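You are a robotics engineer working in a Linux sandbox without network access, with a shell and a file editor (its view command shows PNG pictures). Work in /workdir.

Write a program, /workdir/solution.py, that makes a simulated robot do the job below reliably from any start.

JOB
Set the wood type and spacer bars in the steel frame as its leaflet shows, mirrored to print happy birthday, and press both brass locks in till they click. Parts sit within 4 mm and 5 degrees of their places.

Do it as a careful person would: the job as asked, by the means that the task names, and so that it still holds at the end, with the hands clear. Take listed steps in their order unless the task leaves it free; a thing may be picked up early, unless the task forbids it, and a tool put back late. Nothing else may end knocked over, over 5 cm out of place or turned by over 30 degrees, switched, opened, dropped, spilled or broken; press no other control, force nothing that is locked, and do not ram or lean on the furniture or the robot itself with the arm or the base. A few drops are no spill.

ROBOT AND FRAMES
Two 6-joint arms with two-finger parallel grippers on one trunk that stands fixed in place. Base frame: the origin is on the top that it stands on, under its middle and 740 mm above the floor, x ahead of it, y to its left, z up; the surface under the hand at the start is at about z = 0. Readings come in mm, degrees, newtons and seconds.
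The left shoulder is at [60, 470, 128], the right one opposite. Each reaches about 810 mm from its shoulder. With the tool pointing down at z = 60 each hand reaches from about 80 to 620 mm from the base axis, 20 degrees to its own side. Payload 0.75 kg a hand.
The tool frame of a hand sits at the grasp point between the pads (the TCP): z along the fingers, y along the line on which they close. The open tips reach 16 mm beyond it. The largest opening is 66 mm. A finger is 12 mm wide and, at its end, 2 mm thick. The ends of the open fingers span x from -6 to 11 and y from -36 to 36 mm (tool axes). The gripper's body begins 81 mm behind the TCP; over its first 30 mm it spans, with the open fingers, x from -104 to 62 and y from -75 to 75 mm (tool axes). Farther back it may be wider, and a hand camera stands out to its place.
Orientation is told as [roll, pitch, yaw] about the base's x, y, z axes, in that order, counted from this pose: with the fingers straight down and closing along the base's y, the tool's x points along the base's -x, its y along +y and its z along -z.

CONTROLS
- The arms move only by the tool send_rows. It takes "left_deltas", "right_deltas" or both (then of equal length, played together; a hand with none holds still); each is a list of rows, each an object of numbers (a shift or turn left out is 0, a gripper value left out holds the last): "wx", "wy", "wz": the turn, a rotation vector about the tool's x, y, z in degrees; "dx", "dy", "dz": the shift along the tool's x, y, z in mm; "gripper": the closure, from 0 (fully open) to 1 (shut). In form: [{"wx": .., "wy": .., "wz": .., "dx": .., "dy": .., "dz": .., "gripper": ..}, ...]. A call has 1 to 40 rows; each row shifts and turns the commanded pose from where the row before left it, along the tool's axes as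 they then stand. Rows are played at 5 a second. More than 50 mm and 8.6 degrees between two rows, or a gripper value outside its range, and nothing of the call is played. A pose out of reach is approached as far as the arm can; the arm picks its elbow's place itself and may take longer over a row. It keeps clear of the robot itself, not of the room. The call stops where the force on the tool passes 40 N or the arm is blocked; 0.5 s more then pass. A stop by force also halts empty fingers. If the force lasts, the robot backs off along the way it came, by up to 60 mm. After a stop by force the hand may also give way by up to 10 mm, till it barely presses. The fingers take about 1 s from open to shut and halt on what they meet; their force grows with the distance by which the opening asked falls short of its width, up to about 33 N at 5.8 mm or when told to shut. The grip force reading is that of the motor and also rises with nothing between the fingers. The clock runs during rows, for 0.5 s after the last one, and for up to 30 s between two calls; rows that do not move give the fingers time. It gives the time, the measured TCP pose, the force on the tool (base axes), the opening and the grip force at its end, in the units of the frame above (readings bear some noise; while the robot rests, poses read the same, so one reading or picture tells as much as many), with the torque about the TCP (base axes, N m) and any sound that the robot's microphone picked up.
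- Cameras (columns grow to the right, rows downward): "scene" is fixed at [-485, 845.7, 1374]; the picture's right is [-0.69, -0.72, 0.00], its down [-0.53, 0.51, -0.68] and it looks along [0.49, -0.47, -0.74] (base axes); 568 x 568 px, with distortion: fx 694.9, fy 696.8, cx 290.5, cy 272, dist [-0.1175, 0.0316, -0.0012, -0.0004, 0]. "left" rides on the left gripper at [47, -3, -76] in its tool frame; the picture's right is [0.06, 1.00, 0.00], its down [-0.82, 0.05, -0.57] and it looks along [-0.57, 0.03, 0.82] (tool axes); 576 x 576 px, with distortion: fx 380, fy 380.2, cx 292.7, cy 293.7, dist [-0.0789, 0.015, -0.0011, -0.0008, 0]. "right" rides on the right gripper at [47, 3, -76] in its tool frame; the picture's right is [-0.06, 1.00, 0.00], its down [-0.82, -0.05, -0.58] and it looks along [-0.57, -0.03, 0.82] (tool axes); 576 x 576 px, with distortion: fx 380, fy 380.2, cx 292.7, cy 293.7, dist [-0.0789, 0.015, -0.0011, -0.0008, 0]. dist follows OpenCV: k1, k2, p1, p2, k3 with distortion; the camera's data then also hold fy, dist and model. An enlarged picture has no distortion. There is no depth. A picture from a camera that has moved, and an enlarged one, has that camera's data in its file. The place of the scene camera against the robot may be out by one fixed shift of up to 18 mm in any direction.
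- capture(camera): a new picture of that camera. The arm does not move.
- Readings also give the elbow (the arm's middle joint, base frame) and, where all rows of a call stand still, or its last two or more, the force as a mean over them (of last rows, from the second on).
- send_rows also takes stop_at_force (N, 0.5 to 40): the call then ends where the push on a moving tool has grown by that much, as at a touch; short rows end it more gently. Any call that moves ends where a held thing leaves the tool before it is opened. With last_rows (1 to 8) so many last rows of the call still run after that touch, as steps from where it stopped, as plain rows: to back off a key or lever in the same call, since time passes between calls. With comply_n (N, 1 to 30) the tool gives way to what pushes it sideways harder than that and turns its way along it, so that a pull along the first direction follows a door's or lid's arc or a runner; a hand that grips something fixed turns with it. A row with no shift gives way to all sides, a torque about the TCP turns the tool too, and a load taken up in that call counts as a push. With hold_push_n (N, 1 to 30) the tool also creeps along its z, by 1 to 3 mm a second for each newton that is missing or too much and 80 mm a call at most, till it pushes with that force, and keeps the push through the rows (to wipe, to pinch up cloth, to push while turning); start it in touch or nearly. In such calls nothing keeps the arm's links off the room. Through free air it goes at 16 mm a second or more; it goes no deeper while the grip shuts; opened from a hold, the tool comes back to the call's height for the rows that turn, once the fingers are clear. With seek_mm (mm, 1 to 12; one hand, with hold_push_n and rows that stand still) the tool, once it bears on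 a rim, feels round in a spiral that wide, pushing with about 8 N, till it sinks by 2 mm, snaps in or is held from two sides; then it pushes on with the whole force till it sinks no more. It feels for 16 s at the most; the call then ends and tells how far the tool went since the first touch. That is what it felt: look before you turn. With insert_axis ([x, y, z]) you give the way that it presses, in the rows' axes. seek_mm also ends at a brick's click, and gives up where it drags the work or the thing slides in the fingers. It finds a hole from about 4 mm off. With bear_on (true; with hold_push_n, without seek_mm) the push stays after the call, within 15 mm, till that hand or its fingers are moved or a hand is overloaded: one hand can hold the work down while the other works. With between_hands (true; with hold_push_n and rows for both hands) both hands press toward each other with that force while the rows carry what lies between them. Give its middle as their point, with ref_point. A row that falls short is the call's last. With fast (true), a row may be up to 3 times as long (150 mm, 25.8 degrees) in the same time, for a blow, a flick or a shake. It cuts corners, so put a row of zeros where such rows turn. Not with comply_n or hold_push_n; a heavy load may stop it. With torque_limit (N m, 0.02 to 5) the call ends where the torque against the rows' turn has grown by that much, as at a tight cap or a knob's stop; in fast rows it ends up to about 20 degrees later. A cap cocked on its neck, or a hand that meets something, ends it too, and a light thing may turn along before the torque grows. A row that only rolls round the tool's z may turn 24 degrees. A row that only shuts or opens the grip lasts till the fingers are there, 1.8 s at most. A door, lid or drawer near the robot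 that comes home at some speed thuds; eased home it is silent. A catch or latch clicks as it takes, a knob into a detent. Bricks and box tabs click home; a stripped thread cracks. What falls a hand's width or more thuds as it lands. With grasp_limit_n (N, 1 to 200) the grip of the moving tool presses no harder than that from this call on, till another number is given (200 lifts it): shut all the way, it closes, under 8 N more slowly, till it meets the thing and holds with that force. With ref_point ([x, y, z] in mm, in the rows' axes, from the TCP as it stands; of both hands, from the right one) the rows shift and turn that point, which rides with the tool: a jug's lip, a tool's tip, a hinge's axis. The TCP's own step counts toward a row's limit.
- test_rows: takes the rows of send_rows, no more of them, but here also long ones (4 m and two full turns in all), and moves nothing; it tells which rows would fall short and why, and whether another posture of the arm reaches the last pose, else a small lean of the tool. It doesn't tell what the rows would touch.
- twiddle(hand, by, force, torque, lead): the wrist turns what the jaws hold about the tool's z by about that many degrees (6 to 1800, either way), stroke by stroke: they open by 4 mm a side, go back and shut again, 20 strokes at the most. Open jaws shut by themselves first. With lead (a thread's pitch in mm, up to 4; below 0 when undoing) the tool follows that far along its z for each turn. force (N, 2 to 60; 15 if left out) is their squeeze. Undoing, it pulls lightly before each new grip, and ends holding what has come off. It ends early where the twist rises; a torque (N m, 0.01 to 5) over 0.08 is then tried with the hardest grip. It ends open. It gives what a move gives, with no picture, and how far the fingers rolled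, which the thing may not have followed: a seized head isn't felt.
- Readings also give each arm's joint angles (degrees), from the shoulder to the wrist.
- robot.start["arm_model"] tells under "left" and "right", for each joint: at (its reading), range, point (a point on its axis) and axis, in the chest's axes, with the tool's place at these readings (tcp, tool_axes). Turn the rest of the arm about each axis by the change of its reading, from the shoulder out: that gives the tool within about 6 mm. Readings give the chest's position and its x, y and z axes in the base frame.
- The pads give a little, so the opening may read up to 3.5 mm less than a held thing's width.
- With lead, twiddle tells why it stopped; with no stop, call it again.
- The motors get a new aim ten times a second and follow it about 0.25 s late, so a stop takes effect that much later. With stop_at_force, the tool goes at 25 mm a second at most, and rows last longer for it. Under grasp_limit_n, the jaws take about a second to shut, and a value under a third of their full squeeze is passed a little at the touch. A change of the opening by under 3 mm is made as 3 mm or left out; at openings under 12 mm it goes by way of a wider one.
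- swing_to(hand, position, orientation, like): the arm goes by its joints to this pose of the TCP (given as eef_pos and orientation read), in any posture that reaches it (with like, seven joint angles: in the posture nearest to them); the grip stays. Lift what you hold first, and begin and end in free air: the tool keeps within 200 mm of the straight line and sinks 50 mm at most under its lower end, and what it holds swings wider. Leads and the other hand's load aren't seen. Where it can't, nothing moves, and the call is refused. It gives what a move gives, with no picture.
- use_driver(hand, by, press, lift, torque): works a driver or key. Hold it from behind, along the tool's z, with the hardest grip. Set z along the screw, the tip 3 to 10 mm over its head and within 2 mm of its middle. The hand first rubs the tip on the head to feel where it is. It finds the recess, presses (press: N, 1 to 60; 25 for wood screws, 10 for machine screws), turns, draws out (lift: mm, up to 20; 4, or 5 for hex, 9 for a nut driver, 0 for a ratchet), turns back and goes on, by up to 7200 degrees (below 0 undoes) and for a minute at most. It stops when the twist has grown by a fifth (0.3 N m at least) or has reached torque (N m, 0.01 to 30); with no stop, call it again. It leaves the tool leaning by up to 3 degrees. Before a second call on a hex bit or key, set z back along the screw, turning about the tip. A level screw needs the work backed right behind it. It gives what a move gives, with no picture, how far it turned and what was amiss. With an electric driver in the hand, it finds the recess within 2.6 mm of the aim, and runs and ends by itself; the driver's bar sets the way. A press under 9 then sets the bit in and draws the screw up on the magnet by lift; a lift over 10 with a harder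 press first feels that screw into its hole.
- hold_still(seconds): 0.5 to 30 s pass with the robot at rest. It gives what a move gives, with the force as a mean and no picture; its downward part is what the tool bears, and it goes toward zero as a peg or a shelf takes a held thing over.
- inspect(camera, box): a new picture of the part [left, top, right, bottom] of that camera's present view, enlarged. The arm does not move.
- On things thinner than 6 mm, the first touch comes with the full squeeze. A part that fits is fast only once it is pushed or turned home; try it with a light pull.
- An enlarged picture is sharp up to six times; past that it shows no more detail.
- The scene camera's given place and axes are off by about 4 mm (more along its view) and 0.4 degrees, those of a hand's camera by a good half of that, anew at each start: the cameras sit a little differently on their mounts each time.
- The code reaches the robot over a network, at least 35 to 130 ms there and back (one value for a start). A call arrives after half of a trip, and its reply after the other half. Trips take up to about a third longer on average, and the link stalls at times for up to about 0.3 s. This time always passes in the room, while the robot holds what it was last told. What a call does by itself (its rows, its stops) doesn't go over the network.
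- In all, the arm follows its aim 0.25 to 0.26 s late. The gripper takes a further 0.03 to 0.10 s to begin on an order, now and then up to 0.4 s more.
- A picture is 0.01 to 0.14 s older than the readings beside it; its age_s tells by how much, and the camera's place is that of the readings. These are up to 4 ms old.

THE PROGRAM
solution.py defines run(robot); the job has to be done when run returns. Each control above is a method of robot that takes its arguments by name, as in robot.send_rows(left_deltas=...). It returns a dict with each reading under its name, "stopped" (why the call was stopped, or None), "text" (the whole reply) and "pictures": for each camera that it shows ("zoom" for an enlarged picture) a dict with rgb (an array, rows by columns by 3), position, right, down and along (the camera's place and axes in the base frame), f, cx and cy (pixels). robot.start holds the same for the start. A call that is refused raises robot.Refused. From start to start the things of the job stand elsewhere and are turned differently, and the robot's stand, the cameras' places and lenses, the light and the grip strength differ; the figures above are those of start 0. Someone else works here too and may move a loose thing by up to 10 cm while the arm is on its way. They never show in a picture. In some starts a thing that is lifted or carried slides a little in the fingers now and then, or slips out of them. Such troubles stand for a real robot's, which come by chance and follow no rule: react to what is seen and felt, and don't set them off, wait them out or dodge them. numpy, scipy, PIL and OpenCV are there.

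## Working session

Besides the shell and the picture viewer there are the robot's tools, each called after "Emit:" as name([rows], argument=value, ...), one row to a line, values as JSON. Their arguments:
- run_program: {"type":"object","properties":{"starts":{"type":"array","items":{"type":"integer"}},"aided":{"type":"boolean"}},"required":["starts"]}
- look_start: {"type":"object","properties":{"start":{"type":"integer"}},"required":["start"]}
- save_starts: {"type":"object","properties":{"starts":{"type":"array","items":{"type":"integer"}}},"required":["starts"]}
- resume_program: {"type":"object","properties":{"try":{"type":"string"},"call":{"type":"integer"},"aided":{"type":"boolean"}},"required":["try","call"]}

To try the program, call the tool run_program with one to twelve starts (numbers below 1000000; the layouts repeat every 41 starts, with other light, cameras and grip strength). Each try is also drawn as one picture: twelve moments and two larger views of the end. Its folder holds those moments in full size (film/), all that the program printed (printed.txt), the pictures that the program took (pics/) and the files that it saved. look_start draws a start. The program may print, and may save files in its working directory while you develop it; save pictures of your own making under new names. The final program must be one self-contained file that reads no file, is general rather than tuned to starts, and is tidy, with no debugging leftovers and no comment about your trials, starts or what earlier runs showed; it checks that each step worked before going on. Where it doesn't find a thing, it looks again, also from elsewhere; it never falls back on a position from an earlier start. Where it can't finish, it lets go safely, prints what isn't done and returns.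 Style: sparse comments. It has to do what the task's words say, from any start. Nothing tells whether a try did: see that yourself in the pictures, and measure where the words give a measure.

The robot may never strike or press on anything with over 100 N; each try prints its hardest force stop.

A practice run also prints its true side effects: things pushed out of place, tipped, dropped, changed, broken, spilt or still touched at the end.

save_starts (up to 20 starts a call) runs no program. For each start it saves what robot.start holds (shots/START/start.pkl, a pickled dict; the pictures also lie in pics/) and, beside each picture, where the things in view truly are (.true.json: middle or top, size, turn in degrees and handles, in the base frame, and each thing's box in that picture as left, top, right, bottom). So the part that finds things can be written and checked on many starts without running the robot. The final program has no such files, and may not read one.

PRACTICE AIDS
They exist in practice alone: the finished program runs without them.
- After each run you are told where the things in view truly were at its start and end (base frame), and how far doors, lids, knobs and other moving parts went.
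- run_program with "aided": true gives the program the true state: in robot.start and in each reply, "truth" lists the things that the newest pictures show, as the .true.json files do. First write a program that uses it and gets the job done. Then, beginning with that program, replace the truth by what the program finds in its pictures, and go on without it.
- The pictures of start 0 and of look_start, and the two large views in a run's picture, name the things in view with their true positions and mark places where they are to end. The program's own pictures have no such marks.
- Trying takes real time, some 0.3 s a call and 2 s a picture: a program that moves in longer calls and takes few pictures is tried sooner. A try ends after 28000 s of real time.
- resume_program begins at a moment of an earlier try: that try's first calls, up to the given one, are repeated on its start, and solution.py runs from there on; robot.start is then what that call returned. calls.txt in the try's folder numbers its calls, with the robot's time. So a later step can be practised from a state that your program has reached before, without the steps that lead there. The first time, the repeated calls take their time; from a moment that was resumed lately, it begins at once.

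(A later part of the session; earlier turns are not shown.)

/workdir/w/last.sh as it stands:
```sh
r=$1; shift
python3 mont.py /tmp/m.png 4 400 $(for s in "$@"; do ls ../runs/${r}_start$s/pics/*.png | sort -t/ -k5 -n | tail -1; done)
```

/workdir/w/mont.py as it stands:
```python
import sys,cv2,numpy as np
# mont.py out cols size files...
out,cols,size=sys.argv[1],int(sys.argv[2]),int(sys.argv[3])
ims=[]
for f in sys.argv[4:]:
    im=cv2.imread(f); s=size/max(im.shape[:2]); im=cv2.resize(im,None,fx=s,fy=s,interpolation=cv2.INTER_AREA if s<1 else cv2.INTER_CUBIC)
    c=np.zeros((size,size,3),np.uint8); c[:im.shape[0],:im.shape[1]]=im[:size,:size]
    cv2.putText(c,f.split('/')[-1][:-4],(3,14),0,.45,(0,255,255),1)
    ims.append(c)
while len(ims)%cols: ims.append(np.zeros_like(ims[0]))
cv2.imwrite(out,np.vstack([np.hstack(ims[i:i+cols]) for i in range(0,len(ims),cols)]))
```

Emit:
run_program(starts=[115,122,72,73,75,76,80,82,83,84,98,107])

```text
start 115: the program ran to its end; ended at 1697 s after 1014 calls; force stops 0; side effects: none; picture: runs/035_start115/film.png
truly, at the start (base frame, mm): steel type frame middle [325.0, 0.0, 17.0], turned -90.0 degrees; flower block middle [424.0, 378.0, 21.0], turned -70.0 degrees; letter h block middle [203.0, -228.0, 21.0], turned -179.0 degrees; letter p block middle [414.0, -211.0, 21.0], turned 76.0 degrees; letter p block middle [183.0, 424.0, 10.0], turned 91.0 degrees; letter y block middle [287.0, -294.0, 21.0], turned -61.0 degrees; flower block middle [502.0, 222.0, 21.0], turned 177.0 degrees; letter b block middle [176.0, -137.0, 16.0], turned 62.0 degrees; letter i block middle [491.0, 13.0, 21.0], turned -21.0 degrees; letter r block middle [559.0, -274.0, 11.0], turned -157.0 degrees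; letter t block middle [144.0, 261.0, 12.0], turned -145.0 degrees; letter h block middle [484.0, -40.0, 21.0], turned -155.0 degrees; letter d block middle [305.0, 218.0, 21.0], turned -4.0 degrees; letter a block middle [130.0, -196.0, 12.0], turned -21.0 degrees; letter y block middle [345.0, 289.0, 21.0], turned -62.0 degrees; spacer bar middle [397.0, 240.0, 17.0], turned -90.0 degrees
truly, at the end (base frame, mm): steel type frame middle [326.0, -1.0, 17.0], turned -90.0 degrees; flower block middle [358.0, 66.0, 25.0], turned 90.0 degrees; letter h block middle [358.0, -43.0, 25.0], turned 90.0 degrees; letter a block middle [307.0, 48.0, 25.0], turned -90.0 degrees; letter p block middle [358.0, 2.0, 25.0], turned -90.0 degrees; letter p block middle [358.0, 22.0, 25.0], turned -90.0 degrees; letter y block middle [307.0, 70.0, 25.0], turned -90.0 degrees; flower block middle [358.0, -68.0, 25.0], turned 90.0 degrees; letter b block middle [307.0, -72.0, 25.0], turned -90.0 degrees; letter i block middle [307.0, -55.0, 25.0], turned -90.0 degrees; letter r block middle [307.0, -38.0, 25.0], turned -90.0 degrees; letter t block middle [307.0, -18.0, 25.0], turned -90.0 degrees; letter h block middle [307.0, 3.0, 25.0], turned -90.0 degrees; letter d block middle [307.0, 25.0, 25.0], turned -90.0 degrees; letter a block middle [358.0, -20.0, 25.0], turned -90.0 degrees; letter y block middle [358.0, 42.0, 25.0], turned -90.0 degrees
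== step 21 call 1005 t 1674.5 cpu 356
DONE t 1694.3 []

start 122: the program ran to its end; ended at 1322 s after 540 calls; force stops 0; side effects: none; picture: runs/035_start122/film.png
truly, at the start (base frame, mm): steel type frame middle [325.0, -50.0, 17.0], turned -90.0 degrees; flower block middle [431.0, 259.0, 21.0], turned -39.0 degrees; letter h block middle [160.0, -136.0, 11.0], turned -9.0 degrees; letter a block middle [213.0, 304.0, 21.0], turned -83.0 degrees; letter p block middle [494.0, -400.0, 21.0], turned -44.0 degrees; letter p block middle [204.0, 248.0, 21.0], turned -9.0 degrees; letter y block middle [272.0, -396.0, 21.0], turned 65.0 degrees; flower block middle [411.0, 319.0, 21.0], turned -25.0 degrees; letter b block middle [69.0, -295.0, 12.0], turned -58.0 degrees; letter i block middle [314.0, 291.0, 21.0], turned -20.0 degrees; letter r block middle [478.0, -233.0, 21.0], turned 117.0 degrees; letter t block middle [136.0, 212.0, 12.0], turned -9.0 degrees; letter h block middle [327.0, -428.0, 21.0], turned -149.0 degrees; letter d block middle [296.0, 340.0, 21.0], turned 128.0 degrees; letter a block middle [53.0, -120.0, 12.0], turned -17.0 degrees; letter y block middle [322.0, 221.0, 21.0], turned -89.0 degrees
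truly, at the end (base frame, mm): steel type frame middle [326.0, -51.0, 17.0], turned -90.0 degrees; flower block middle [358.0, 16.0, 25.0], turned 90.0 degrees; letter h block middle [307.0, -47.0, 25.0], turned 90.0 degrees; letter a block middle [358.0, -70.0, 25.0], turned -90.0 degrees; letter p block middle [358.0, -28.0, 25.0], turned -90.0 degrees; letter p block middle [358.0, -48.0, 25.0], turned -90.0 degrees; letter y block middle [358.0, -8.0, 25.0], turned -90.0 degrees; flower block middle [358.0, -118.0, 25.0], turned 90.0 degrees; letter b block middle [307.0, -122.0, 25.0], turned -90.0 degrees; letter i block middle [307.0, -105.0, 25.0], turned 90.0 degrees; letter r block middle [307.0, -88.0, 25.0], turned -90.0 degrees; letter t block middle [307.0, -68.0, 25.0], turned -90.0 degrees; letter h block middle [358.0, -93.0, 25.0], turned 90.0 degrees; letter d block middle [307.0, -25.0, 25.0], turned -90.0 degrees; letter a block middle [307.0, -2.0, 25.0], turned -90.0 degrees; letter y block middle [307.0, 20.0, 25.0], turned -90.0 degrees
== step 21 call 532 t 1304.5 cpu 189
DONE t 1319.8 []

start 72: the program ran to its end; ended at 1226 s after 478 calls; force stops 0; side effects: none; picture: runs/035_start72/film.png
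truly, at the start (base frame, mm): steel type frame middle [325.0, 0.0, 17.0], turned -90.0 degrees; flower block middle [493.0, 43.0, 21.0], turned -3.0 degrees; letter h block middle [272.0, -339.0, 21.0], turned 124.0 degrees; letter a block middle [205.0, 199.0, 21.0], turned 32.0 degrees; letter p block middle [317.0, -161.0, 21.0], turned 6.0 degrees; letter y block middle [308.0, -407.0, 19.0], turned -164.0 degrees; flower block middle [344.0, 214.0, 21.0], turned 3.0 degrees; letter b block middle [247.0, -245.0, 21.0], turned 37.0 degrees; letter i block middle [528.0, 244.0, 21.0], turned 0.0 degrees; letter r block middle [363.0, -358.0, 21.0], turned 162.0 degrees; letter t block middle [282.0, 220.0, 21.0], turned 95.0 degrees; letter h block middle [463.0, -374.0, 21.0], turned -110.0 degrees; letter d block middle [147.0, 278.0, 12.0], turned 105.0 degrees; letter a block middle [172.0, -154.0, 12.0], turned -176.0 degrees; letter y block middle [314.0, 308.0, 21.0], turned -23.0 degrees; spacer bar middle [397.0, 240.0, 17.0], turned -90.0 degrees
truly, at the end (base frame, mm): steel type frame middle [326.0, -1.0, 17.0], turned -90.0 degrees; flower block middle [358.0, -68.0, 25.0], turned -90.0 degrees; letter h block middle [307.0, 3.0, 25.0], turned 90.0 degrees; letter a block middle [358.0, -20.0, 25.0], turned -90.0 degrees; letter p block middle [358.0, 22.0, 25.0], turned -90.0 degrees; letter p block middle [358.0, 2.0, 25.0], turned -90.0 degrees; letter y block middle [307.0, 71.0, 25.0], turned -90.0 degrees; flower block middle [358.0, 66.0, 25.0], turned 90.0 degrees; letter b block middle [307.0, -72.0, 25.0], turned -90.0 degrees; letter i block middle [307.0, -55.0, 25.0], turned -90.0 degrees; letter r block middle [307.0, -38.0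, 25.0], turned -90.0 degrees; letter t block middle [307.0, -18.0, 25.0], turned -90.0 degrees; letter h block middle [358.0, -43.0, 25.0], turned 90.0 degrees; letter d block middle [307.0, 25.0, 25.0], turned -90.0 degrees; letter a block middle [307.0, 48.0, 25.0], turned -90.0 degrees; letter y block middle [358.0, 42.0, 25.0], turned -90.0 degrees
== step 21 call 470 t 1204.2 cpu 162
DONE t 1222.9 []

start 73: the program ran to its end; ended at 1450 s after 586 calls; force stops 0; side effects: none; picture: runs/035_start73/film.png
truly, at the start (base frame, mm): steel type frame middle [325.0, 0.0, 17.0], turned -90.0 degrees; flower block middle [339.0, 213.0, 21.0], turned 110.0 degrees; letter h block middle [295.0, -180.0, 21.0], turned -58.0 degrees; letter p block middle [373.0, -393.0, 21.0], turned -138.0 degrees; letter p block middle [211.0, 220.0, 21.0], turned -23.0 degrees; letter y block middle [206.0, -432.0, 10.0], turned -48.0 degrees; flower block middle [448.0, 186.0, 21.0], turned 148.0 degrees; letter b block middle [193.0, -162.0, 21.0], turned -150.0 degrees; letter i block middle [390.0, 391.0, 21.0], turned 27.0 degrees; letter r block middle [359.0, -325.0, 21.0], turned 11.0 degrees; letter t block middle [133.0, 273.0, 12.0], turned 122.0 degrees; letter h block middle [444.0, -377.0, 21.0], turned -174.0 degrees; letter d block middle [261.0, 364.0, 21.0], turned -123.0 degrees; letter a block middle [98.0, -238.0, 12.0], turned -52.0 degrees; letter y block middle [322.0, 271.0, 21.0], turned -89.0 degrees; spacer bar middle [397.0, 240.0, 17.0], turned -90.0 degrees
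truly, at the end (base frame, mm): steel type frame middle [326.0, -1.0, 17.0], turned -90.0 degrees; flower block middle [358.0, 66.0, 25.0], turned -90.0 degrees; letter h block middle [358.0, -43.0, 25.0], turned 90.0 degrees; letter a block middle [307.0, 48.0, 25.0], turned -90.0 degrees; letter p block middle [358.0, 2.0, 25.0], turned -90.0 degrees; letter p block middle [358.0, 22.0, 25.0], turned -90.0 degrees; letter y block middle [307.0, 71.0, 25.0], turned -90.0 degrees; flower block middle [358.0, -69.0, 25.0], turned -90.0 degrees; letter b block middle [307.0, -72.0, 25.0], turned -90.0 degrees; letter i block middle [307.0, -56.0, 25.0], turned 90.0 degrees; letter r block middle [307.0, -39.0, 25.0], turned -90.0 degrees; letter t block middle [307.0, -18.0, 25.0], turned -90.0 degrees; letter h block middle [307.0, 3.0, 25.0], turned 90.0 degrees; letter d block middle [307.0, 25.0, 25.0], turned -90.0 degrees; letter a block middle [358.0, -20.0, 25.0], turned -90.0 degrees; letter y block middle [358.0, 42.0, 25.0], turned -90.0 degrees
  STOP 482 stopped in row 8 (right hand): the held thing left the tool; the commanded pose is now the measured one
  SOUND 482 heard thud
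Trying again: the lock slipped out of the hand
  STOP 513 stopped in row 7 (left hand): the held thing left the tool; the commanded pose is now the measured one
Trying again: the lock slipped out of the hand
== step 21 call 577 t 1427.2 cpu 202
DONE t 1447.1 []

start 75: the program ran to its end; ended at 1230 s after 486 calls; force stops 0; side effects: none; picture: runs/035_start75/film.png
truly, at the start (base frame, mm): steel type frame middle [325.0, 0.0, 17.0], turned -90.0 degrees; flower block middle [500.0, 11.0, 21.0], turned 25.0 degrees; letter h block middle [259.0, -353.0, 21.0], turned -87.0 degrees; letter a block middle [117.0, 175.0, 12.0], turned -175.0 degrees; letter p block middle [497.0, -161.0, 21.0], turned -94.0 degrees; letter p block middle [63.0, 227.0, 12.0], turned -163.0 degrees; letter y block middle [68.0, -198.0, 12.0], turned -17.0 degrees; flower block middle [526.0, 256.0, 21.0], turned -92.0 degrees; letter b block middle [118.0, -34.0, 12.0], turned 5.0 degrees; letter i block middle [349.0, 312.0, 21.0], turned 132.0 degrees; letter r block middle [449.0, -187.0, 21.0], turned -164.0 degrees; letter h block middle [314.0, -213.0, 21.0], turned 38.0 degrees; letter d block middle [252.0, 226.0, 21.0], turned 58.0 degrees; letter a block middle [253.0, -221.0, 21.0], turned -4.0 degrees; letter y block middle [343.0, 370.0, 21.0], turned 54.0 degrees; spacer bar middle [402.0, 392.0, 17.0], turned 82.0 degrees
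truly, at the end (base frame, mm): steel type frame middle [326.0, 0.0, 17.0], turned -90.0 degrees; flower block middle [358.0, 67.0, 25.0], turned 90.0 degrees; letter h block middle [358.0, -42.0, 25.0], turned 90.0 degrees; letter a block middle [358.0, -19.0, 25.0], turned -90.0 degrees; letter p block middle [358.0, 3.0, 25.0], turned -90.0 degrees; letter p block middle [358.0, 23.0, 25.0], turned -90.0 degrees; letter y block middle [307.0, 71.0, 25.0], turned -90.0 degrees; flower block middle [358.0, -68.0, 25.0], turned -90.0 degrees; letter b block middle [307.0, -71.0, 25.0], turned -90.0 degrees; letter i block middle [307.0, -54.0, 25.0], turned -90.0 degrees; letter r block middle [307.0, -37.0, 25.0], turned -90.0 degrees; letter t block middle [307.0, -17.0, 25.0], turned -90.0 degrees; letter h block middle [307.0, 4.0, 25.0], turned -90.0 degrees; letter d block middle [307.0, 26.0, 25.0], turned -90.0 degrees; letter a block middle [307.0, 49.0, 25.0], turned -90.0 degrees; letter y block middle [358.0, 43.0, 25.0], turned -90.0 degrees
== step 21 call 477 t 1207.9 cpu 167
DONE t 1227.8 []

start 76: the program ran to its end; ended at 1375 s after 557 calls; force stops 0; side effects: none; picture: runs/035_start76/film.png
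truly, at the start (base frame, mm): steel type frame middle [325.0, 0.0, 17.0], turned -90.0 degrees; flower block middle [440.0, 203.0, 21.0], turned -89.0 degrees; letter h block middle [180.0, -188.0, 17.0], turned 69.0 degrees; letter a block middle [209.0, 218.0, 21.0], turned 48.0 degrees; letter p block middle [411.0, -172.0, 21.0], turned 102.0 degrees; letter p block middle [272.0, 186.0, 21.0], turned 106.0 degrees; letter y block middle [265.0, -322.0, 21.0], turned 29.0 degrees; flower block middle [322.0, 329.0, 21.0], turned -93.0 degrees; letter b block middle [126.0, -168.0, 12.0], turned 48.0 degrees; letter i block middle [475.0, 108.0, 21.0], turned 129.0 degrees; letter r block middle [503.0, -136.0, 21.0], turned 167.0 degrees; letter t block middle [288.0, 382.0, 21.0], turned 167.0 degrees; letter h block middle [353.0, -208.0, 21.0], turned 50.0 degrees; letter d block middle [237.0, 385.0, 21.0], turned 143.0 degrees; letter a block middle [311.0, -321.0, 21.0], turned 11.0 degrees; letter y block middle [336.0, 155.0, 21.0], turned -136.0 degrees
truly, at the end (base frame, mm): steel type frame middle [326.0, -1.0, 17.0], turned -90.0 degrees; flower block middle [358.0, -69.0, 25.0], turned 90.0 degrees; letter h block middle [358.0, -43.0, 25.0], turned 90.0 degrees; letter a block middle [358.0, -20.0, 25.0], turned -90.0 degrees; letter p block middle [358.0, 1.0, 25.0], turned -90.0 degrees; letter p block middle [358.0, 21.0, 25.0], turned -90.0 degrees; letter y block middle [358.0, 42.0, 25.0], turned -90.0 degrees; flower block middle [358.0, 66.0, 25.0], turned 90.0 degrees; letter b block middle [307.0, -72.0, 25.0], turned -90.0 degrees; letter i block middle [307.0, -55.0, 25.0], turned 90.0 degrees; letter r block middle [307.0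, -39.0, 25.0], turned -90.0 degrees; letter t block middle [307.0, -18.0, 25.0], turned -90.0 degrees; letter h block middle [307.0, 2.0, 25.0], turned -90.0 degrees; letter d block middle [307.0, 25.0, 25.0], turned -90.0 degrees; letter a block middle [307.0, 47.0, 25.0], turned -90.0 degrees; letter y block middle [307.0, 69.0, 25.0], turned -90.0 degrees
Trying again: the bar does not go in
Trying again: the bar does not go in
  STOP 233 stopped in row 11 (left hand): the held thing left the tool; the commanded pose is now the measured one
Trying again: the bar slipped out of the hand
  STOP 487 stopped in row 12 (right hand): the held thing left the tool; the commanded pose is now the measured one
Trying again: the lock slipped out of the hand
== step 21 call 548 t 1352.7 cpu 194
DONE t 1372.6 []

start 80: the program ran to its end; ended at 1371 s after 544 calls; force stops 0; side effects: none; picture: runs/035_start80/film.png
truly, at the start (base frame, mm): steel type frame middle [325.0, 0.0, 17.0], turned -90.0 degrees; flower block middle [520.0, 253.0, 21.0], turned -164.0 degrees; letter h block middle [285.0, -147.0, 21.0], turned 9.0 degrees; letter a block middle [290.0, 398.0, 21.0], turned -163.0 degrees; letter p block middle [453.0, -166.0, 21.0], turned 15.0 degrees; letter p block middle [200.0, 215.0, 21.0], turned -24.0 degrees; letter y block middle [231.0, -383.0, 21.0], turned -67.0 degrees; flower block middle [339.0, 296.0, 21.0], turned -178.0 degrees; letter b block middle [117.0, -160.0, 12.0], turned 0.0 degrees; letter i block middle [484.0, -108.0, 21.0], turned -158.0 degrees; letter r block middle [356.0, -264.0, 21.0], turned -146.0 degrees; letter t block middle [267.0, 287.0, 21.0], turned 102.0 degrees; letter h block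 middle [475.0, -373.0, 21.0], turned -108.0 degrees; letter d block middle [101.0, 311.0, 12.0], turned -39.0 degrees; letter a block middle [299.0, -421.0, 12.0], turned 134.0 degrees; letter y block middle [391.0, 360.0, 21.0], turned -9.0 degrees
truly, at the end (base frame, mm): steel type frame middle [326.0, -1.0, 17.0], turned -90.0 degrees; flower block middle [358.0, -69.0, 25.0], turned 90.0 degrees; letter h block middle [358.0, -43.0, 25.0], turned -90.0 degrees; letter a block middle [358.0, -20.0, 25.0], turned -90.0 degrees; letter p block middle [358.0, 2.0, 25.0], turned -90.0 degrees; letter p block middle [358.0, 22.0, 25.0], turned -90.0 degrees; letter y block middle [307.0, 70.0, 25.0], turned -90.0 degrees; flower block middle [358.0, 67.0, 25.0], turned -90.0 degrees; letter b block middle [307.0, -72.0, 25.0], turned -90.0 degrees; letter i block middle [307.0, -56.0, 25.0], turned -90.0 degrees; letter r block middle [307.0, -39.0, 25.0], turned -90.0 degrees; letter t block middle [307.0, -19.0, 25.0], turned -90.0 degrees; letter h block middle [307.0, 2.0, 25.0], turned 90.0 degrees; letter d block middle [307.0, 25.0, 25.0], turned -90.0 degrees; letter a block middle [307.0, 47.0, 25.0], turned -90.0 degrees; letter y block middle [358.0, 42.0, 25.0], turned -90.0 degrees
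== step 21 call 535 t 1348.2 cpu 178
DONE t 1368.3 []

start 82: the program ran to its end; ended at 1302 s after 524 calls; force stops 0; side effects: none; picture: runs/035_start82/film.png
truly, at the start (base frame, mm): steel type frame middle [325.0, 0.0, 17.0], turned -90.0 degrees; flower block middle [470.0, -24.0, 21.0], turned 157.0 degrees; letter h block middle [214.0, -128.0, 21.0], turned -82.0 degrees; letter a block middle [279.0, 426.0, 12.0], turned -93.0 degrees; letter p block middle [479.0, -337.0, 21.0], turned 104.0 degrees; letter p block middle [295.0, -131.0, 21.0], turned 142.0 degrees; letter y block middle [196.0, -232.0, 21.0], turned 42.0 degrees; flower block middle [482.0, 107.0, 21.0], turned -151.0 degrees; letter b block middle [247.0, -213.0, 21.0], turned -87.0 degrees; letter i block middle [330.0, 380.0, 21.0], turned -34.0 degrees; letter r block middle [439.0, -222.0, 21.0], turned 151.0 degrees; letter t block middle [155.0, 201.0, 12.0], turned -92.0 degrees; letter h block middle [493.0, 41.0, 21.0], turned 61.0 degrees; letter d block middle [136.0, 304.0, 12.0], turned -80.0 degrees; letter a block middle [124.0, -134.0, 12.0], turned 67.0 degrees; letter y block middle [378.0, 390.0, 21.0], turned 46.0 degrees
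truly, at the end (base frame, mm): steel type frame middle [326.0, 0.0, 17.0], turned -90.0 degrees; flower block middle [358.0, -68.0, 25.0], turned -90.0 degrees; letter h block middle [307.0, 2.0, 25.0], turned 90.0 degrees; letter a block middle [307.0, 48.0, 25.0], turned -90.0 degrees; letter p block middle [358.0, 2.0, 25.0], turned -90.0 degrees; letter p block middle [358.0, 22.0, 25.0], turned -90.0 degrees; letter y block middle [307.0, 71.0, 25.0], turned -90.0 degrees; flower block middle [358.0, 67.0, 25.0], turned 90.0 degrees; letter b block middle [307.0, -72.0, 25.0], turned -90.0 degrees; letter i block middle [307.0, -55.0, 25.0], turned 90.0 degrees; letter r block middle [307.0, -39.0, 25.0], turned -90.0 degrees; letter t block middle [307.0, -18.0, 25.0], turned -90.0 degrees; letter h block middle [358.0, -43.0, 25.0], turned -90.0 degrees; letter d block middle [307.0, 25.0, 25.0], turned -90.0 degrees; letter a block middle [358.0, -20.0, 25.0], turned -90.0 degrees; letter y block middle [358.0, 42.0, 25.0], turned -90.0 degrees
== step 21 call 516 t 1281.5 cpu 179
DONE t 1299.3 []

start 83: the program ran to its end; ended at 1583 s after 608 calls; force stops 0; side effects: none; picture: runs/035_start83/film.png
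truly, at the start (base frame, mm): steel type frame middle [325.0, 0.0, 17.0], turned -90.0 degrees; flower block middle [495.0, 111.0, 21.0], turned -96.0 degrees; letter h block middle [226.0, -286.0, 21.0], turned 58.0 degrees; letter a block middle [255.0, 411.0, 17.0], turned -177.0 degrees; letter p block middle [444.0, -205.0, 21.0], turned 153.0 degrees; letter p block middle [233.0, 332.0, 21.0], turned 84.0 degrees; letter y block middle [166.0, -175.0, 10.0], turned 174.0 degrees; flower block middle [469.0, 200.0, 21.0], turned 30.0 degrees; letter b block middle [285.0, -256.0, 21.0], turned -129.0 degrees; letter i block middle [502.0, -135.0, 21.0], turned 64.0 degrees; letter r block middle [488.0, -55.0, 21.0], turned 51.0 degrees; letter t block middle [117.0, 185.0, 12.0], turned -66.0 degrees; letter h block middle [439.0, -124.0, 21.0], turned -89.0 degrees; letter d block middle [198.0, 393.0, 21.0], turned 34.0 degrees; letter a block middle [302.0, -313.0, 21.0], turned 102.0 degrees; letter y block middle [344.0, 288.0, 21.0], turned 15.0 degrees
truly, at the end (base frame, mm): steel type frame middle [326.0, -1.0, 17.0], turned -90.0 degrees; flower block middle [358.0, -69.0, 25.0], turned 90.0 degrees; letter h block middle [307.0, 2.0, 25.0], turned -90.0 degrees; letter a block middle [358.0, -20.0, 25.0], turned -90.0 degrees; letter p block middle [358.0, 1.0, 25.0], turned -90.0 degrees; letter p block middle [358.0, 21.0, 25.0], turned -90.0 degrees; letter y block middle [307.0, 71.0, 25.0], turned -90.0 degrees; flower block middle [358.0, 66.0, 25.0], turned -90.0 degrees; letter b block middle [307.0, -72.0, 25.0], turned -90.0 degrees; letter i block middle [307.0, -56.0, 25.0], turned 90.0 degrees; letter r block middle [307.0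, -39.0, 25.0], turned -90.0 degrees; letter t block middle [307.0, -19.0, 25.0], turned -90.0 degrees; letter h block middle [358.0, -43.0, 25.0], turned 90.0 degrees; letter d block middle [307.0, 24.0, 25.0], turned -90.0 degrees; letter a block middle [307.0, 47.0, 25.0], turned -90.0 degrees; letter y block middle [358.0, 42.0, 25.0], turned -90.0 degrees
Trying again: the Y does not go down
Trying again: the Y does not go down
== step 21 call 599 t 1560.2 cpu 212
DONE t 1580.5 []

start 84: the program ran to its end; ended at 2097 s after 949 calls; force stops 0; side effects: none; picture: runs/035_start84/film.png
truly, at the start (base frame, mm): steel type frame middle [325.0, 50.0, 17.0], turned -90.0 degrees; flower block middle [476.0, 151.0, 21.0], turned 120.0 degrees; letter h block middle [159.0, -131.0, 11.0], turned -161.0 degrees; letter a block middle [74.0, 222.0, 12.0], turned 3.0 degrees; letter p block middle [339.0, -178.0, 21.0], turned -101.0 degrees; letter p block middle [234.0, 432.0, 21.0], turned -66.0 degrees; letter y block middle [230.0, -95.0, 21.0], turned -5.0 degrees; flower block middle [500.0, 237.0, 21.0], turned -168.0 degrees; letter b block middle [237.0, -328.0, 21.0], turned -143.0 degrees; letter i block middle [425.0, 430.0, 21.0], turned -175.0 degrees; letter r block middle [408.0, -329.0, 21.0], turned 130.0 degrees; letter h block middle [339.0, -259.0, 21.0], turned -81.0 degrees; letter a block middle [306.0, -338.0, 21.0], turned 110.0 degrees; letter y block middle [342.0, 204.0, 21.0], turned 50.0 degrees; spacer bar middle [397.0, 290.0, 17.0], turned -90.0 degrees; spacer bar middle [457.0, 290.0, 17.0], turned -90.0 degrees
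truly, at the end (base frame, mm): steel type frame middle [325.0, 49.0, 17.0], turned -90.0 degrees; flower block middle [358.0, 116.0, 25.0], turned 90.0 degrees; letter h block middle [159.0, -131.0, 11.0], turned -161.0 degrees; letter a block middle [358.0, 30.0, 25.0], turned -90.0 degrees; letter p block middle [358.0, 72.0, 25.0], turned -90.0 degrees; letter p block middle [358.0, 52.0, 25.0], turned -90.0 degrees; letter y block middle [230.0, -95.0, 21.0], turned -5.0 degrees; flower block middle [358.0, -18.0, 25.0], turned 90.0 degrees; letter b block middle [296.0, -22.0, 25.0], turned -90.0 degrees; letter i block middle [297.0, -6.0, 25.0], turned -90.0 degrees; letter r block middle [296.0, 11.0, 25.0], turned -90.0 degrees; letter t block middle [299.0, 32.0, 25.0], turned -89.0 degrees; letter h block middle [358.0, 7.0, 25.0], turned 90.0 degrees; letter a block middle [306.0, -338.0, 21.0], turned 110.0 degrees; letter y block middle [358.0, 92.0, 25.0], turned -90.0 degrees; spacer bar middle [332.0, 49.0, 21.0], turned -90.0 degrees
Trying again: the stray H was not caught
Trying again: the stray H was not caught
Trying again: the stray H was not caught
Trying again: the stray H was not caught
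== step 13 call 831 t 1838.2 cpu 536
FAILED t 2088.5 ['the H is not set', 'the D is not set', 'the A is not set', 'the Y is not set', 'the bar is not set', 'the lock is not set', 'the lock is not set', 'a lock has not clicked', 'a lock has not clicked', 'the B looks out of place', 'the I looks out of place', 'the R looks out of place', 'the T looks out of place']

start 98: the program ran to its end; ended at 1383 s after 560 calls; force stops 0; side effects: none; picture: runs/035_start98/film.png
truly, at the start (base frame, mm): steel type frame middle [325.0, -50.0, 17.0], turned -90.0 degrees; flower block middle [510.0, 223.0, 21.0], turned -29.0 degrees; letter h block middle [101.0, -271.0, 12.0], turned 118.0 degrees; letter a block middle [309.0, 325.0, 21.0], turned -92.0 degrees; letter p block middle [352.0, -419.0, 21.0], turned 146.0 degrees; letter p block middle [149.0, 256.0, 12.0], turned 36.0 degrees; letter y block middle [201.0, -277.0, 21.0], turned -2.0 degrees; flower block middle [502.0, 149.0, 21.0], turned -144.0 degrees; letter b block middle [40.0, -98.0, 12.0], turned 126.0 degrees; letter i block middle [503.0, -29.0, 21.0], turned -133.0 degrees; letter r block middle [494.0, -366.0, 21.0], turned 158.0 degrees; letter t block middle [261.0, 301.0, 21.0], turned 176.0 degrees; letter h block middle [487.0, -106.0, 21.0], turned 31.0 degrees; letter d block middle [110.0, 162.0, 12.0], turned 13.0 degrees; letter a block middle [281.0, -419.0, 21.0], turned -25.0 degrees; letter y block middle [329.0, 196.0, 21.0], turned 25.0 degrees
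truly, at the end (base frame, mm): steel type frame middle [326.0, -50.0, 17.0], turned -90.0 degrees; flower block middle [358.0, 17.0, 25.0], turned 90.0 degrees; letter h block middle [307.0, -47.0, 25.0], turned 90.0 degrees; letter a block middle [358.0, -70.0, 25.0], turned -90.0 degrees; letter p block middle [358.0, -28.0, 25.0], turned -90.0 degrees; letter p block middle [358.0, -48.0, 25.0], turned -90.0 degrees; letter y block middle [358.0, -8.0, 25.0], turned -90.0 degrees; flower block middle [358.0, -118.0, 25.0], turned 90.0 degrees; letter b block middle [307.0, -122.0, 25.0], turned -90.0 degrees; letter i block middle [307.0, -105.0, 25.0], turned -90.0 degrees; letter r block middle [307.0, -88.0, 25.0], turned -90.0 degrees; letter t block middle [307.0, -67.0, 25.0], turned -90.0 degrees; letter h block middle [358.0, -93.0, 25.0], turned 90.0 degrees; letter d block middle [307.0, -24.0, 25.0], turned -90.0 degrees; letter a block middle [307.0, -1.0, 25.0], turned -90.0 degrees; letter y block middle [307.0, 21.0, 25.0], turned -90.0 degrees
  STOP 486 stopped in row 8 (right hand): the held thing left the tool; the commanded pose is now the measured one
Trying again: the lock slipped out of the hand
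== step 21 call 552 t 1365.8 cpu 165
DONE t 1380.7 []

start 107: the program ran to its end; ended at 1446 s after 584 calls; force stops 0; side effects: none; picture: runs/035_start107/film.png
truly, at the start (base frame, mm): steel type frame middle [325.0, 0.0, 17.0], turned -90.0 degrees; flower block middle [413.0, 187.0, 21.0], turned 6.0 degrees; letter h block middle [259.0, -141.0, 21.0], turned 83.0 degrees; letter a block middle [170.0, 204.0, 12.0], turned -157.0 degrees; letter p block middle [505.0, -357.0, 21.0], turned 146.0 degrees; letter p block middle [220.0, 317.0, 21.0], turned -162.0 degrees; letter y block middle [298.0, -216.0, 21.0], turned 141.0 degrees; flower block middle [336.0, 361.0, 21.0], turned -157.0 degrees; letter b block middle [185.0, -186.0, 19.0], turned 131.0 degrees; letter i block middle [499.0, 12.0, 21.0], turned 114.0 degrees; letter r block middle [478.0, -53.0, 21.0], turned -1.0 degrees; letter t block middle [278.0, 191.0, 21.0], turned 10.0 degrees; letter h block middle [468.0, -294.0, 21.0], turned 57.0 degrees; letter d block middle [231.0, 380.0, 21.0], turned -20.0 degrees; letter a block middle [210.0, -394.0, 21.0], turned 53.0 degrees; letter y block middle [515.0, 291.0, 21.0], turned 141.0 degrees
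truly, at the end (base frame, mm): steel type frame middle [326.0, -1.0, 17.0], turned -90.0 degrees; flower block middle [358.0, 66.0, 25.0], turned -90.0 degrees; letter h block middle [307.0, 2.0, 25.0], turned -90.0 degrees; letter a block middle [358.0, -20.0, 25.0], turned -90.0 degrees; letter p block middle [358.0, 1.0, 25.0], turned -90.0 degrees; letter p block middle [358.0, 21.0, 25.0], turned -90.0 degrees; letter y block middle [307.0, 69.0, 25.0], turned -90.0 degrees; flower block middle [358.0, -69.0, 25.0], turned -90.0 degrees; letter b block middle [307.0, -72.0, 25.0], turned -90.0 degrees; letter i block middle [307.0, -56.0, 25.0], turned -90.0 degrees; letter r block middle [307.0, -39.0, 25.0], turned -90.0 degrees; letter t block middle [307.0, -19.0, 25.0], turned -90.0 degrees; letter h block middle [358.0, -43.0, 25.0], turned 90.0 degrees; letter d block middle [307.0, 24.0, 25.0], turned -90.0 degrees; letter a block middle [306.0, 47.0, 25.0], turned -90.0 degrees; letter y block middle [358.0, 42.0, 25.0], turned -90.0 degrees
Trying again: the bar does not go in
Trying again: the bar does not go in
== step 17 call 456 t 1134.9 cpu 171
FAILED t 1439.4 ['the bar is not set', 'the lock is not set', 'the lock is not set', 'a lock has not clicked', 'a lock has not clicked']
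```

```bash
cd /workdir/w; sed -n '/== step 17/,$p' ../runs/035_start107/log.txt | cut -c1-220 | head -120
```

```text
== step 17 call 402 t 986.5 cpu 162
  [404] sight F [329.1  -2.2   8.5   0.1   0.1  -0.6] None
      [-30.7  70.9  19.6] -> [-38.1  74.2  18.5] [-1.3, 0.9, 0.4]
      [-30.7  48.5  19.6] -> [-38.5  50.7  18.1] [-1.4, -1.0, -0.5]
      [-30.7  26.2  19.6] -> [-38.3  30.   18.8] [-2.1, 2.2, 0.5]
      [-30.7   3.2  19.6] -> [-38.4   4.8  19.4] [-3.3, -0.9, -1.1]
      [-30.7 -17.6  19.6] -> [-38.2 -15.6  17.9] [-3.5, -0.7, 0.3]
      [-30.7 -37.5  19.6] -> [-38.3 -36.4  17.5] [-2.5, -1.5, 0.7]
      [-30.7 -53.9  19.6] -> [-38.  -51.9  18.1] [-2.8, 0.7, 0.3]
      [-30.7 -68.2  19.6] -> [-38.2 -68.5  17.6] [-2.4, -2.1, -0.2]
  [421] stroke 8 right [15.5 15.1 15.8 16.5 14.9 14.5 15.1 14.6]
  [423] sight F [328.8  -2.3   9.    0.    0.1  -0.5] None
      meas Y True [-0.3  1.4 -0.2] q0.73 
  [426] inspect bar@[539, 246, 16] 460/101 -> bar@[550, 245, 14] 481/75 whole 0.95
  [430] pick left True open 15.7/17.0 tilt 12 q [  29.   25.   80.   -7.   67. -145.] 
  [432] sight F [329.5  -3.    9.2  -0.   -0.   -0.7] G [-0.1  4.   0.1] pad [ 0.7 32.6  7.4]
      [-6.   4.  30.   8.   0.1  1.5] -> [-6.6  4.3 30.3  8.  -0.   1.5] 
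      [-6.   4.  19.   8.   0.1  1.5] -> [-6.9  5.4 18.6  8.2  0.1  1.6] 
      [ 1.   4.  18.   8.   0.1  1.5] -> [-1.7  3.9 17.4  8.1 -0.1  1.2] 
      [ 1.   4.  12.   8.   0.1  1. ] -> [-1.6  3.4 10.3  8.2  0.3  0.8] 
      [ 1.5 -7.  12.   8.   0.  -0. ] -> [-2.3 -7.5 10.3  8.3  0.4 -0.2] 
Trying again: the bar does not go in
== step 17 call 439 t 1096.3 cpu 167
  [441] sight F [330.   -3.1   8.9   0.    0.   -0.6] G [-0.7 27.9  1.7] pad [ 0.6 34.9  9.3]
      [-6.   4.  30.   8.   0.1  1.5] -> [-6.6  2.3 29.9  7.8  0.1  1.7] 
      [-6.   4.  19.   8.   0.1  1.5] -> [-7.7  1.2 20.   7.7  0.1  1.3] 
      [ 1.   4.  18.   8.   0.1  1.5] -> [-3.1  2.7 17.8  8.  -0.   1. ] 
      [ 1.   4.  12.   8.   0.1  1. ] -> [-3.4  2.9 11.1  8.   0.4  0.5] 
      [ 1.5 -7.  12.   8.  -0.  -0. ] -> [-4.3 -8.8 10.3  8.2  0.5 -0.4] 
Trying again: the bar does not go in
  [456] sight F [329.6  -2.2   9.1   0.1   0.1  -0.5] None
      meas Y True [-1.7  0.1  0.1] q0.69 
== step 17 call 456 t 1134.9 cpu 171
  [458] sight F [329.1  -2.8   8.7  -0.1   0.4  -0.6] None
      [-30.7  69.9  19.6] -> [-38.4  67.5  17.6] [-3.7, 2.2, 0.1]
  [461] stroke 1 left [14.6]
  [463] sight F [329.3  -2.2   9.1   0.1   0.1  -0.5] None
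      meas Y True [-0.3  0.3 -0.9] q0.67 
  [465] inspect bar_@[281, 182, 90] 481/0 -> bar@[307, 137, 16] 363/0 whole 0.72
  [469] inspect bar@[327, 407, 12] 258/24 -> None
  [471] inspect bar@[307, 137, 16] 363/0 -> bar@[307, 135, 17] 346/0 whole 0.71
  [473] inspect bar@[307, 135, 17] 346/0 -> None
  [475] inspect bar@[307, 135, 17] 346/0 -> None
  [481] inspect lock_@[229, 394, 20] 43/7 -> None
  [486] inspect bar_@[302, 407, 13] 231/2 -> None
  [490] inspect lock_@[532, 357, 32] 45/2 -> None
  [492] inspect bar@[307, 135, 17] 346/0 -> None
  [526] inspect bar@[306, 135, 16] 374/48 -> bar@[305, 136, 16] 350/0 whole 0.73
  [528] inspect bar@[305, 136, 16] 350/0 -> bar@[307, 136, 17] 382/0 whole 0.71
  [530] inspect bar@[307, 136, 17] 382/0 -> None
  [532] inspect bar@[307, 136, 17] 382/0 -> None
  [534] inspect T@[404, 71, 19] 56/16 -> None
  [536] inspect bar@[307, 136, 17] 382/0 -> None
  [574] inspect lock_@[208, 325, 20] 52/21 -> None
  [577] inspect lock@[406, -57, 20] 82/0 -> None
  [579] sight F [328.8  -2.    8.9   0.1   0.1  -0.5] None
  [579] stray_in bar None
  [582] sight F [329.7  -1.9   7.9   0.1   0.4  -0.5] None
  [582] stray_in bar None
Traceback (most recent call last):
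  File "solution.py", line 2097, in run
    try: job.work();job.withdraw();print('DONE t',spy.t,job.shortcomings())
         ~~~~~~~~^^
  File "solution.py", line 1976, in work
    self.advance()
    ~~~~~~~~~~~~^^
  File "solution.py", line 2095, in advance
    adv()
    ~~~^^
  File "solution.py", line 1943, in advance
    raise Failure(f"no {slot.part.name} could be found and taken")
<run_path>.Failure: no bar could be found and taken
  [584] sight F [329.   -2.3   9.    0.    0.1  -0.5] None
      meas Y True [-0.3  0.4 -0.9] q0.68 
FAILED t 1439.4 ['the bar is not set', 'the lock is not set', 'the lock is not set', 'a lock has not clicked', 'a lock has not clicked']
```

```bash
cd /workdir/w; sed -n '1,3p' ../runs/035_start84/log.txt | cut -c1-900; sed -n '/== step 13/,$p' ../runs/035_start84/log.txt | cut -c1-180 | head -90
```

```text
frame [327.3  47.8   9.    0.    0.   -0.4]
slab [ 195.3  533.3 -352.2  447.8] ['A@[79, 223, 10] 269/108', 'flower@[504, 234, 19] 258/103', 'flower@[479, 148, 19] 225/90', 'P@[338, -180, 20] 199/79', 'B@[234, -328, 19] 188/75', 'Y@[346, 202, 20] 181/72', 'H@[336, -261, 18] 176/70', 'Y@[231, -95, 19] 175/70', 'I@[429, 428, 19] 165/66', 'A@[302, -339, 18] 162/65', 'D@[246, 313, 19] 159/42', 'bar@[461, 287, 16] 573/184', 'P@[238, 430, 18] 151/43', 'T@[197, 370, 18] 150/60', 'lock_@[504, -195, 15] 197/1', 'R@[404, -332, 18] 135/44', 'bar@[396, -192, 16] 431/87', 'lock_@[460, -103, 16] 134/0', 'bar@[400, 287, 17] 324/120', 'bar_@[346, 455, 13] 217/87'] cpu 74
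== step 0 call 53 t 87.1 cpu 74
== step 13 call 409 t 834.9 cpu 184
  [411] inspect T_@[395, 137, 19] 48/19 -> None
  [416] inspect I_@[395, -128, 15] 47/19 -> None
  [419] inspect T_@[395, 137, 19] 48/19 -> None
  [422] inspect lock_@[459, -103, 15] 151/0 -> lock_@[459, -102, 15] 228/40 whole 1.00
  [424] inspect A@[303, -340, 18] 152/61 -> A@[303, -340, 19] 189/76 whole 1.00
  [426] inspect lock_@[503, -194, 15] 211/0 -> lock_@[503, -195, 15] 213/38 whole 0.99
  [431] inspect bar_@[346, 455, 13] 217/87 -> None
  [437] inspect lock_@[230, 441, 20] 44/16 -> None
  [476] inspect H_@[162, -130, 12] 86/16 -> None
  [480] inspect lock_@[401, 126, 15] 70/0 -> None
  [483] inspect bar@[397, -192, 16] 452/149 -> T_@[395, -130, 19] 44/18 whole 0.89
  [487] pick right False open 50.4/34.0 tilt -1 q [45. 26. 80.  2. 72. 48.] rest [ 305.3 -167.2   18.5]
  [491] inspect T_@[395, -130, 19] 44/18 -> None
  [495] inspect I_@[396, -145, 15] 59/24 -> None
  [534] inspect H_@[161, -130, 12] 48/11 -> None
  [542] inspect lock_@[206, 375, 18] 83/25 -> None
  [547] inspect bar_@[187, 228, 14] 213/77 -> None
  [553] inspect lock_@[202, 394, 13] 81/22 -> None
  [557] inspect bar@[398, -208, 17] 324/41 -> P_@[396, -147, 19] 80/32 whole 1.00
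  [561] pick right False open 49.9/34.0 tilt -1 q [43. 24. 83.  3. 71. 46.] rest [ 305.3 -167.2   19. ]
  [565] inspect P_@[396, -147, 19] 80/32 -> None
  [567] inspect bar_@[400, -221, 18] 224/40 -> I_@[400, -162, 22] 69/4 whole 1.00
  [571] inspect P_@[397, -262, 20] 79/9 -> None
  [573] inspect bar@[398, -224, 17] 446/133 -> bar@[402, -224, 17] 234/0 whole 0.94
  [576] inspect A@[303, -342, 17] 49/20 -> A@[303, -340, 20] 195/78 whole 1.00
  [579] sight F [328.1  47.2   8.9   0.    0.1  -0.5] None
      meas B False [-10.7   0.    0.1] q0.82 
      meas I False [-9.7 -0.2  0.5] q0.61 
      meas R False [-10.5  -0.1   0.1] q0.67 
      meas T False [-8.4 -0.2  0.2] q0.76 
  [579] stray_in H ('H_@[389, 152, 27] 76/0', array([0.3, 0.9, 0.4]), np.float64(0.61))
== step 13 call 579 t 1255.8 cpu 343
  [582] sight F [327.5  47.    9.    0.1   0.3  -0.4] None
      meas flower False [-0.3  0.2 -0.3] q0.67 
      meas H True [-0.4  3.6  0.2] q0.51 
      meas A False [-0.3  0.7 -0.6] q0.44 
      meas P False [-0.4  0.8 -0.3] q0.69 
      meas P False [-0.5  0.8 -0.1] q0.64 
      meas Y False [-0.7  0.8 -0. ] q0.63 
      meas flower False [-0.4  1.4 -0.2] q0.69 
      meas I False [-9.7 -0.2  0.5] q0.45 
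      meas T True [-8.2 -0.   1.3] q0.78 
  [582] stray_in H ('H@[392, 138, 31] 94/0', array([-0.1, -0.1,  1. ]), np.float64(0.56))
  [586] pick left False open 50.2/34.0 tilt -4 q [ 41.  24.  80.  10.  77. -49.] 
Trying again: the stray H was not caught
== step 13 call 586 t 1279.4 cpu 345
  [588] sight F [327.6  47.1   9.   -0.1  -0.1  -0.3] None
      meas T True [-8.6 -0.  -0.1] q0.77 
  [588] stray_in H None
  [591] sight F [327.9  48.4   8.3   0.    0.5  -0.3] None
      meas T True [-9.5 -0.2  0.9] q0.75 
  [591] stray_in H None
  [593] sight F [327.8  47.3   9.   -0.1  -0.1  -0.3] None
      meas T True [-8.5 -0.  -0.1] q0.76 
== step 13 call 593 t 1292.9 cpu 347
  [631] inspect H_@[161, -130, 12] 90/5 -> None
  [671] inspect H_@[160, -131, 11] 49/9 -> None
  [679] inspect lock_@[206, 375, 17] 91/34 -> None
  [683] inspect bar@[396, -223, 16] 377/89 -> B_@[396, -162, 20] 52/21 whole 0.91
  [690] pick right False open 50.5/34.0 tilt -2 q [42. 21. 87.  2. 70. 44.] rest [ 305.3 -167.2   19.5]
  [694] inspect B_@[396, -162, 20] 52/21 -> None
  [696] sight F [328.3  47.2   9.    0.    0.1  -0.5] None
      meas B False [-10.8  -0.1  -0.3] q0.57 
      meas I False [-9.6  0.1 -1. ] q0.63 
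      meas R False [-10.6   0.    0.2] q0.68 
      meas T False [-8.5 -0.  -0.1] q0.76 
  [696] stray_in H ('H_@[357, 155, 23] 71/0', array([-0.1,  0.4, -0.9]), np.float64(0.52))
== step 13 call 696 t 1522.9 cpu 433
  [699] sight F [328.   47.2   9.3   0.    0.   -0.3] None
      meas H True [-0.   3.7  0.2] q0.61 
      meas A True [-0.1  3.  -0.4] q0.54 
      meas P True [-0.1  2.9 -0. ] q0.63 
      meas P True [-0.2  2.6  0.1] q0.62 
      meas I False [-9.6  0.1 -1. ] q0.45 
      meas R False [-10.6   0.    0.2] q0.68 
      meas T False [-8.5 -0.  -0.1] q0.37 
  [699] stray_in H None
Trying again: the stray H was not caught
== step 13 call 699 t 1533.8 cpu 435
  [701] sight F [327.6  46.9   9.2  -0.1  -0.   -0.3] None
      meas B False [-10.8  -0.1  -0.3] q0.57 
      meas I False [-9.6  0.1 -1. ] q0.45 
      meas R False [-10.6   0.    0.2] q0.68 
      meas T True [-8.7  0.2 -0.2] q0.71 
  [701] stray_in H ('H_@[336, 24, 46] 54/0', array([0., 1., 0.]), np.float64(0.4))
== step 13 call 701 t 1539.6 cpu 438
  [703] sight F [327.4  47.2   9.    0.    0.1  -0.3] None
      meas T True [-8.5 -0.  -0. ] q0.82 
  [703] stray_in H None
```

```bash
cd /workdir/w; sh last.sh 035 115 122 72 73 75 76 80 82 83 84 98 107
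```

```text
(no output)
```

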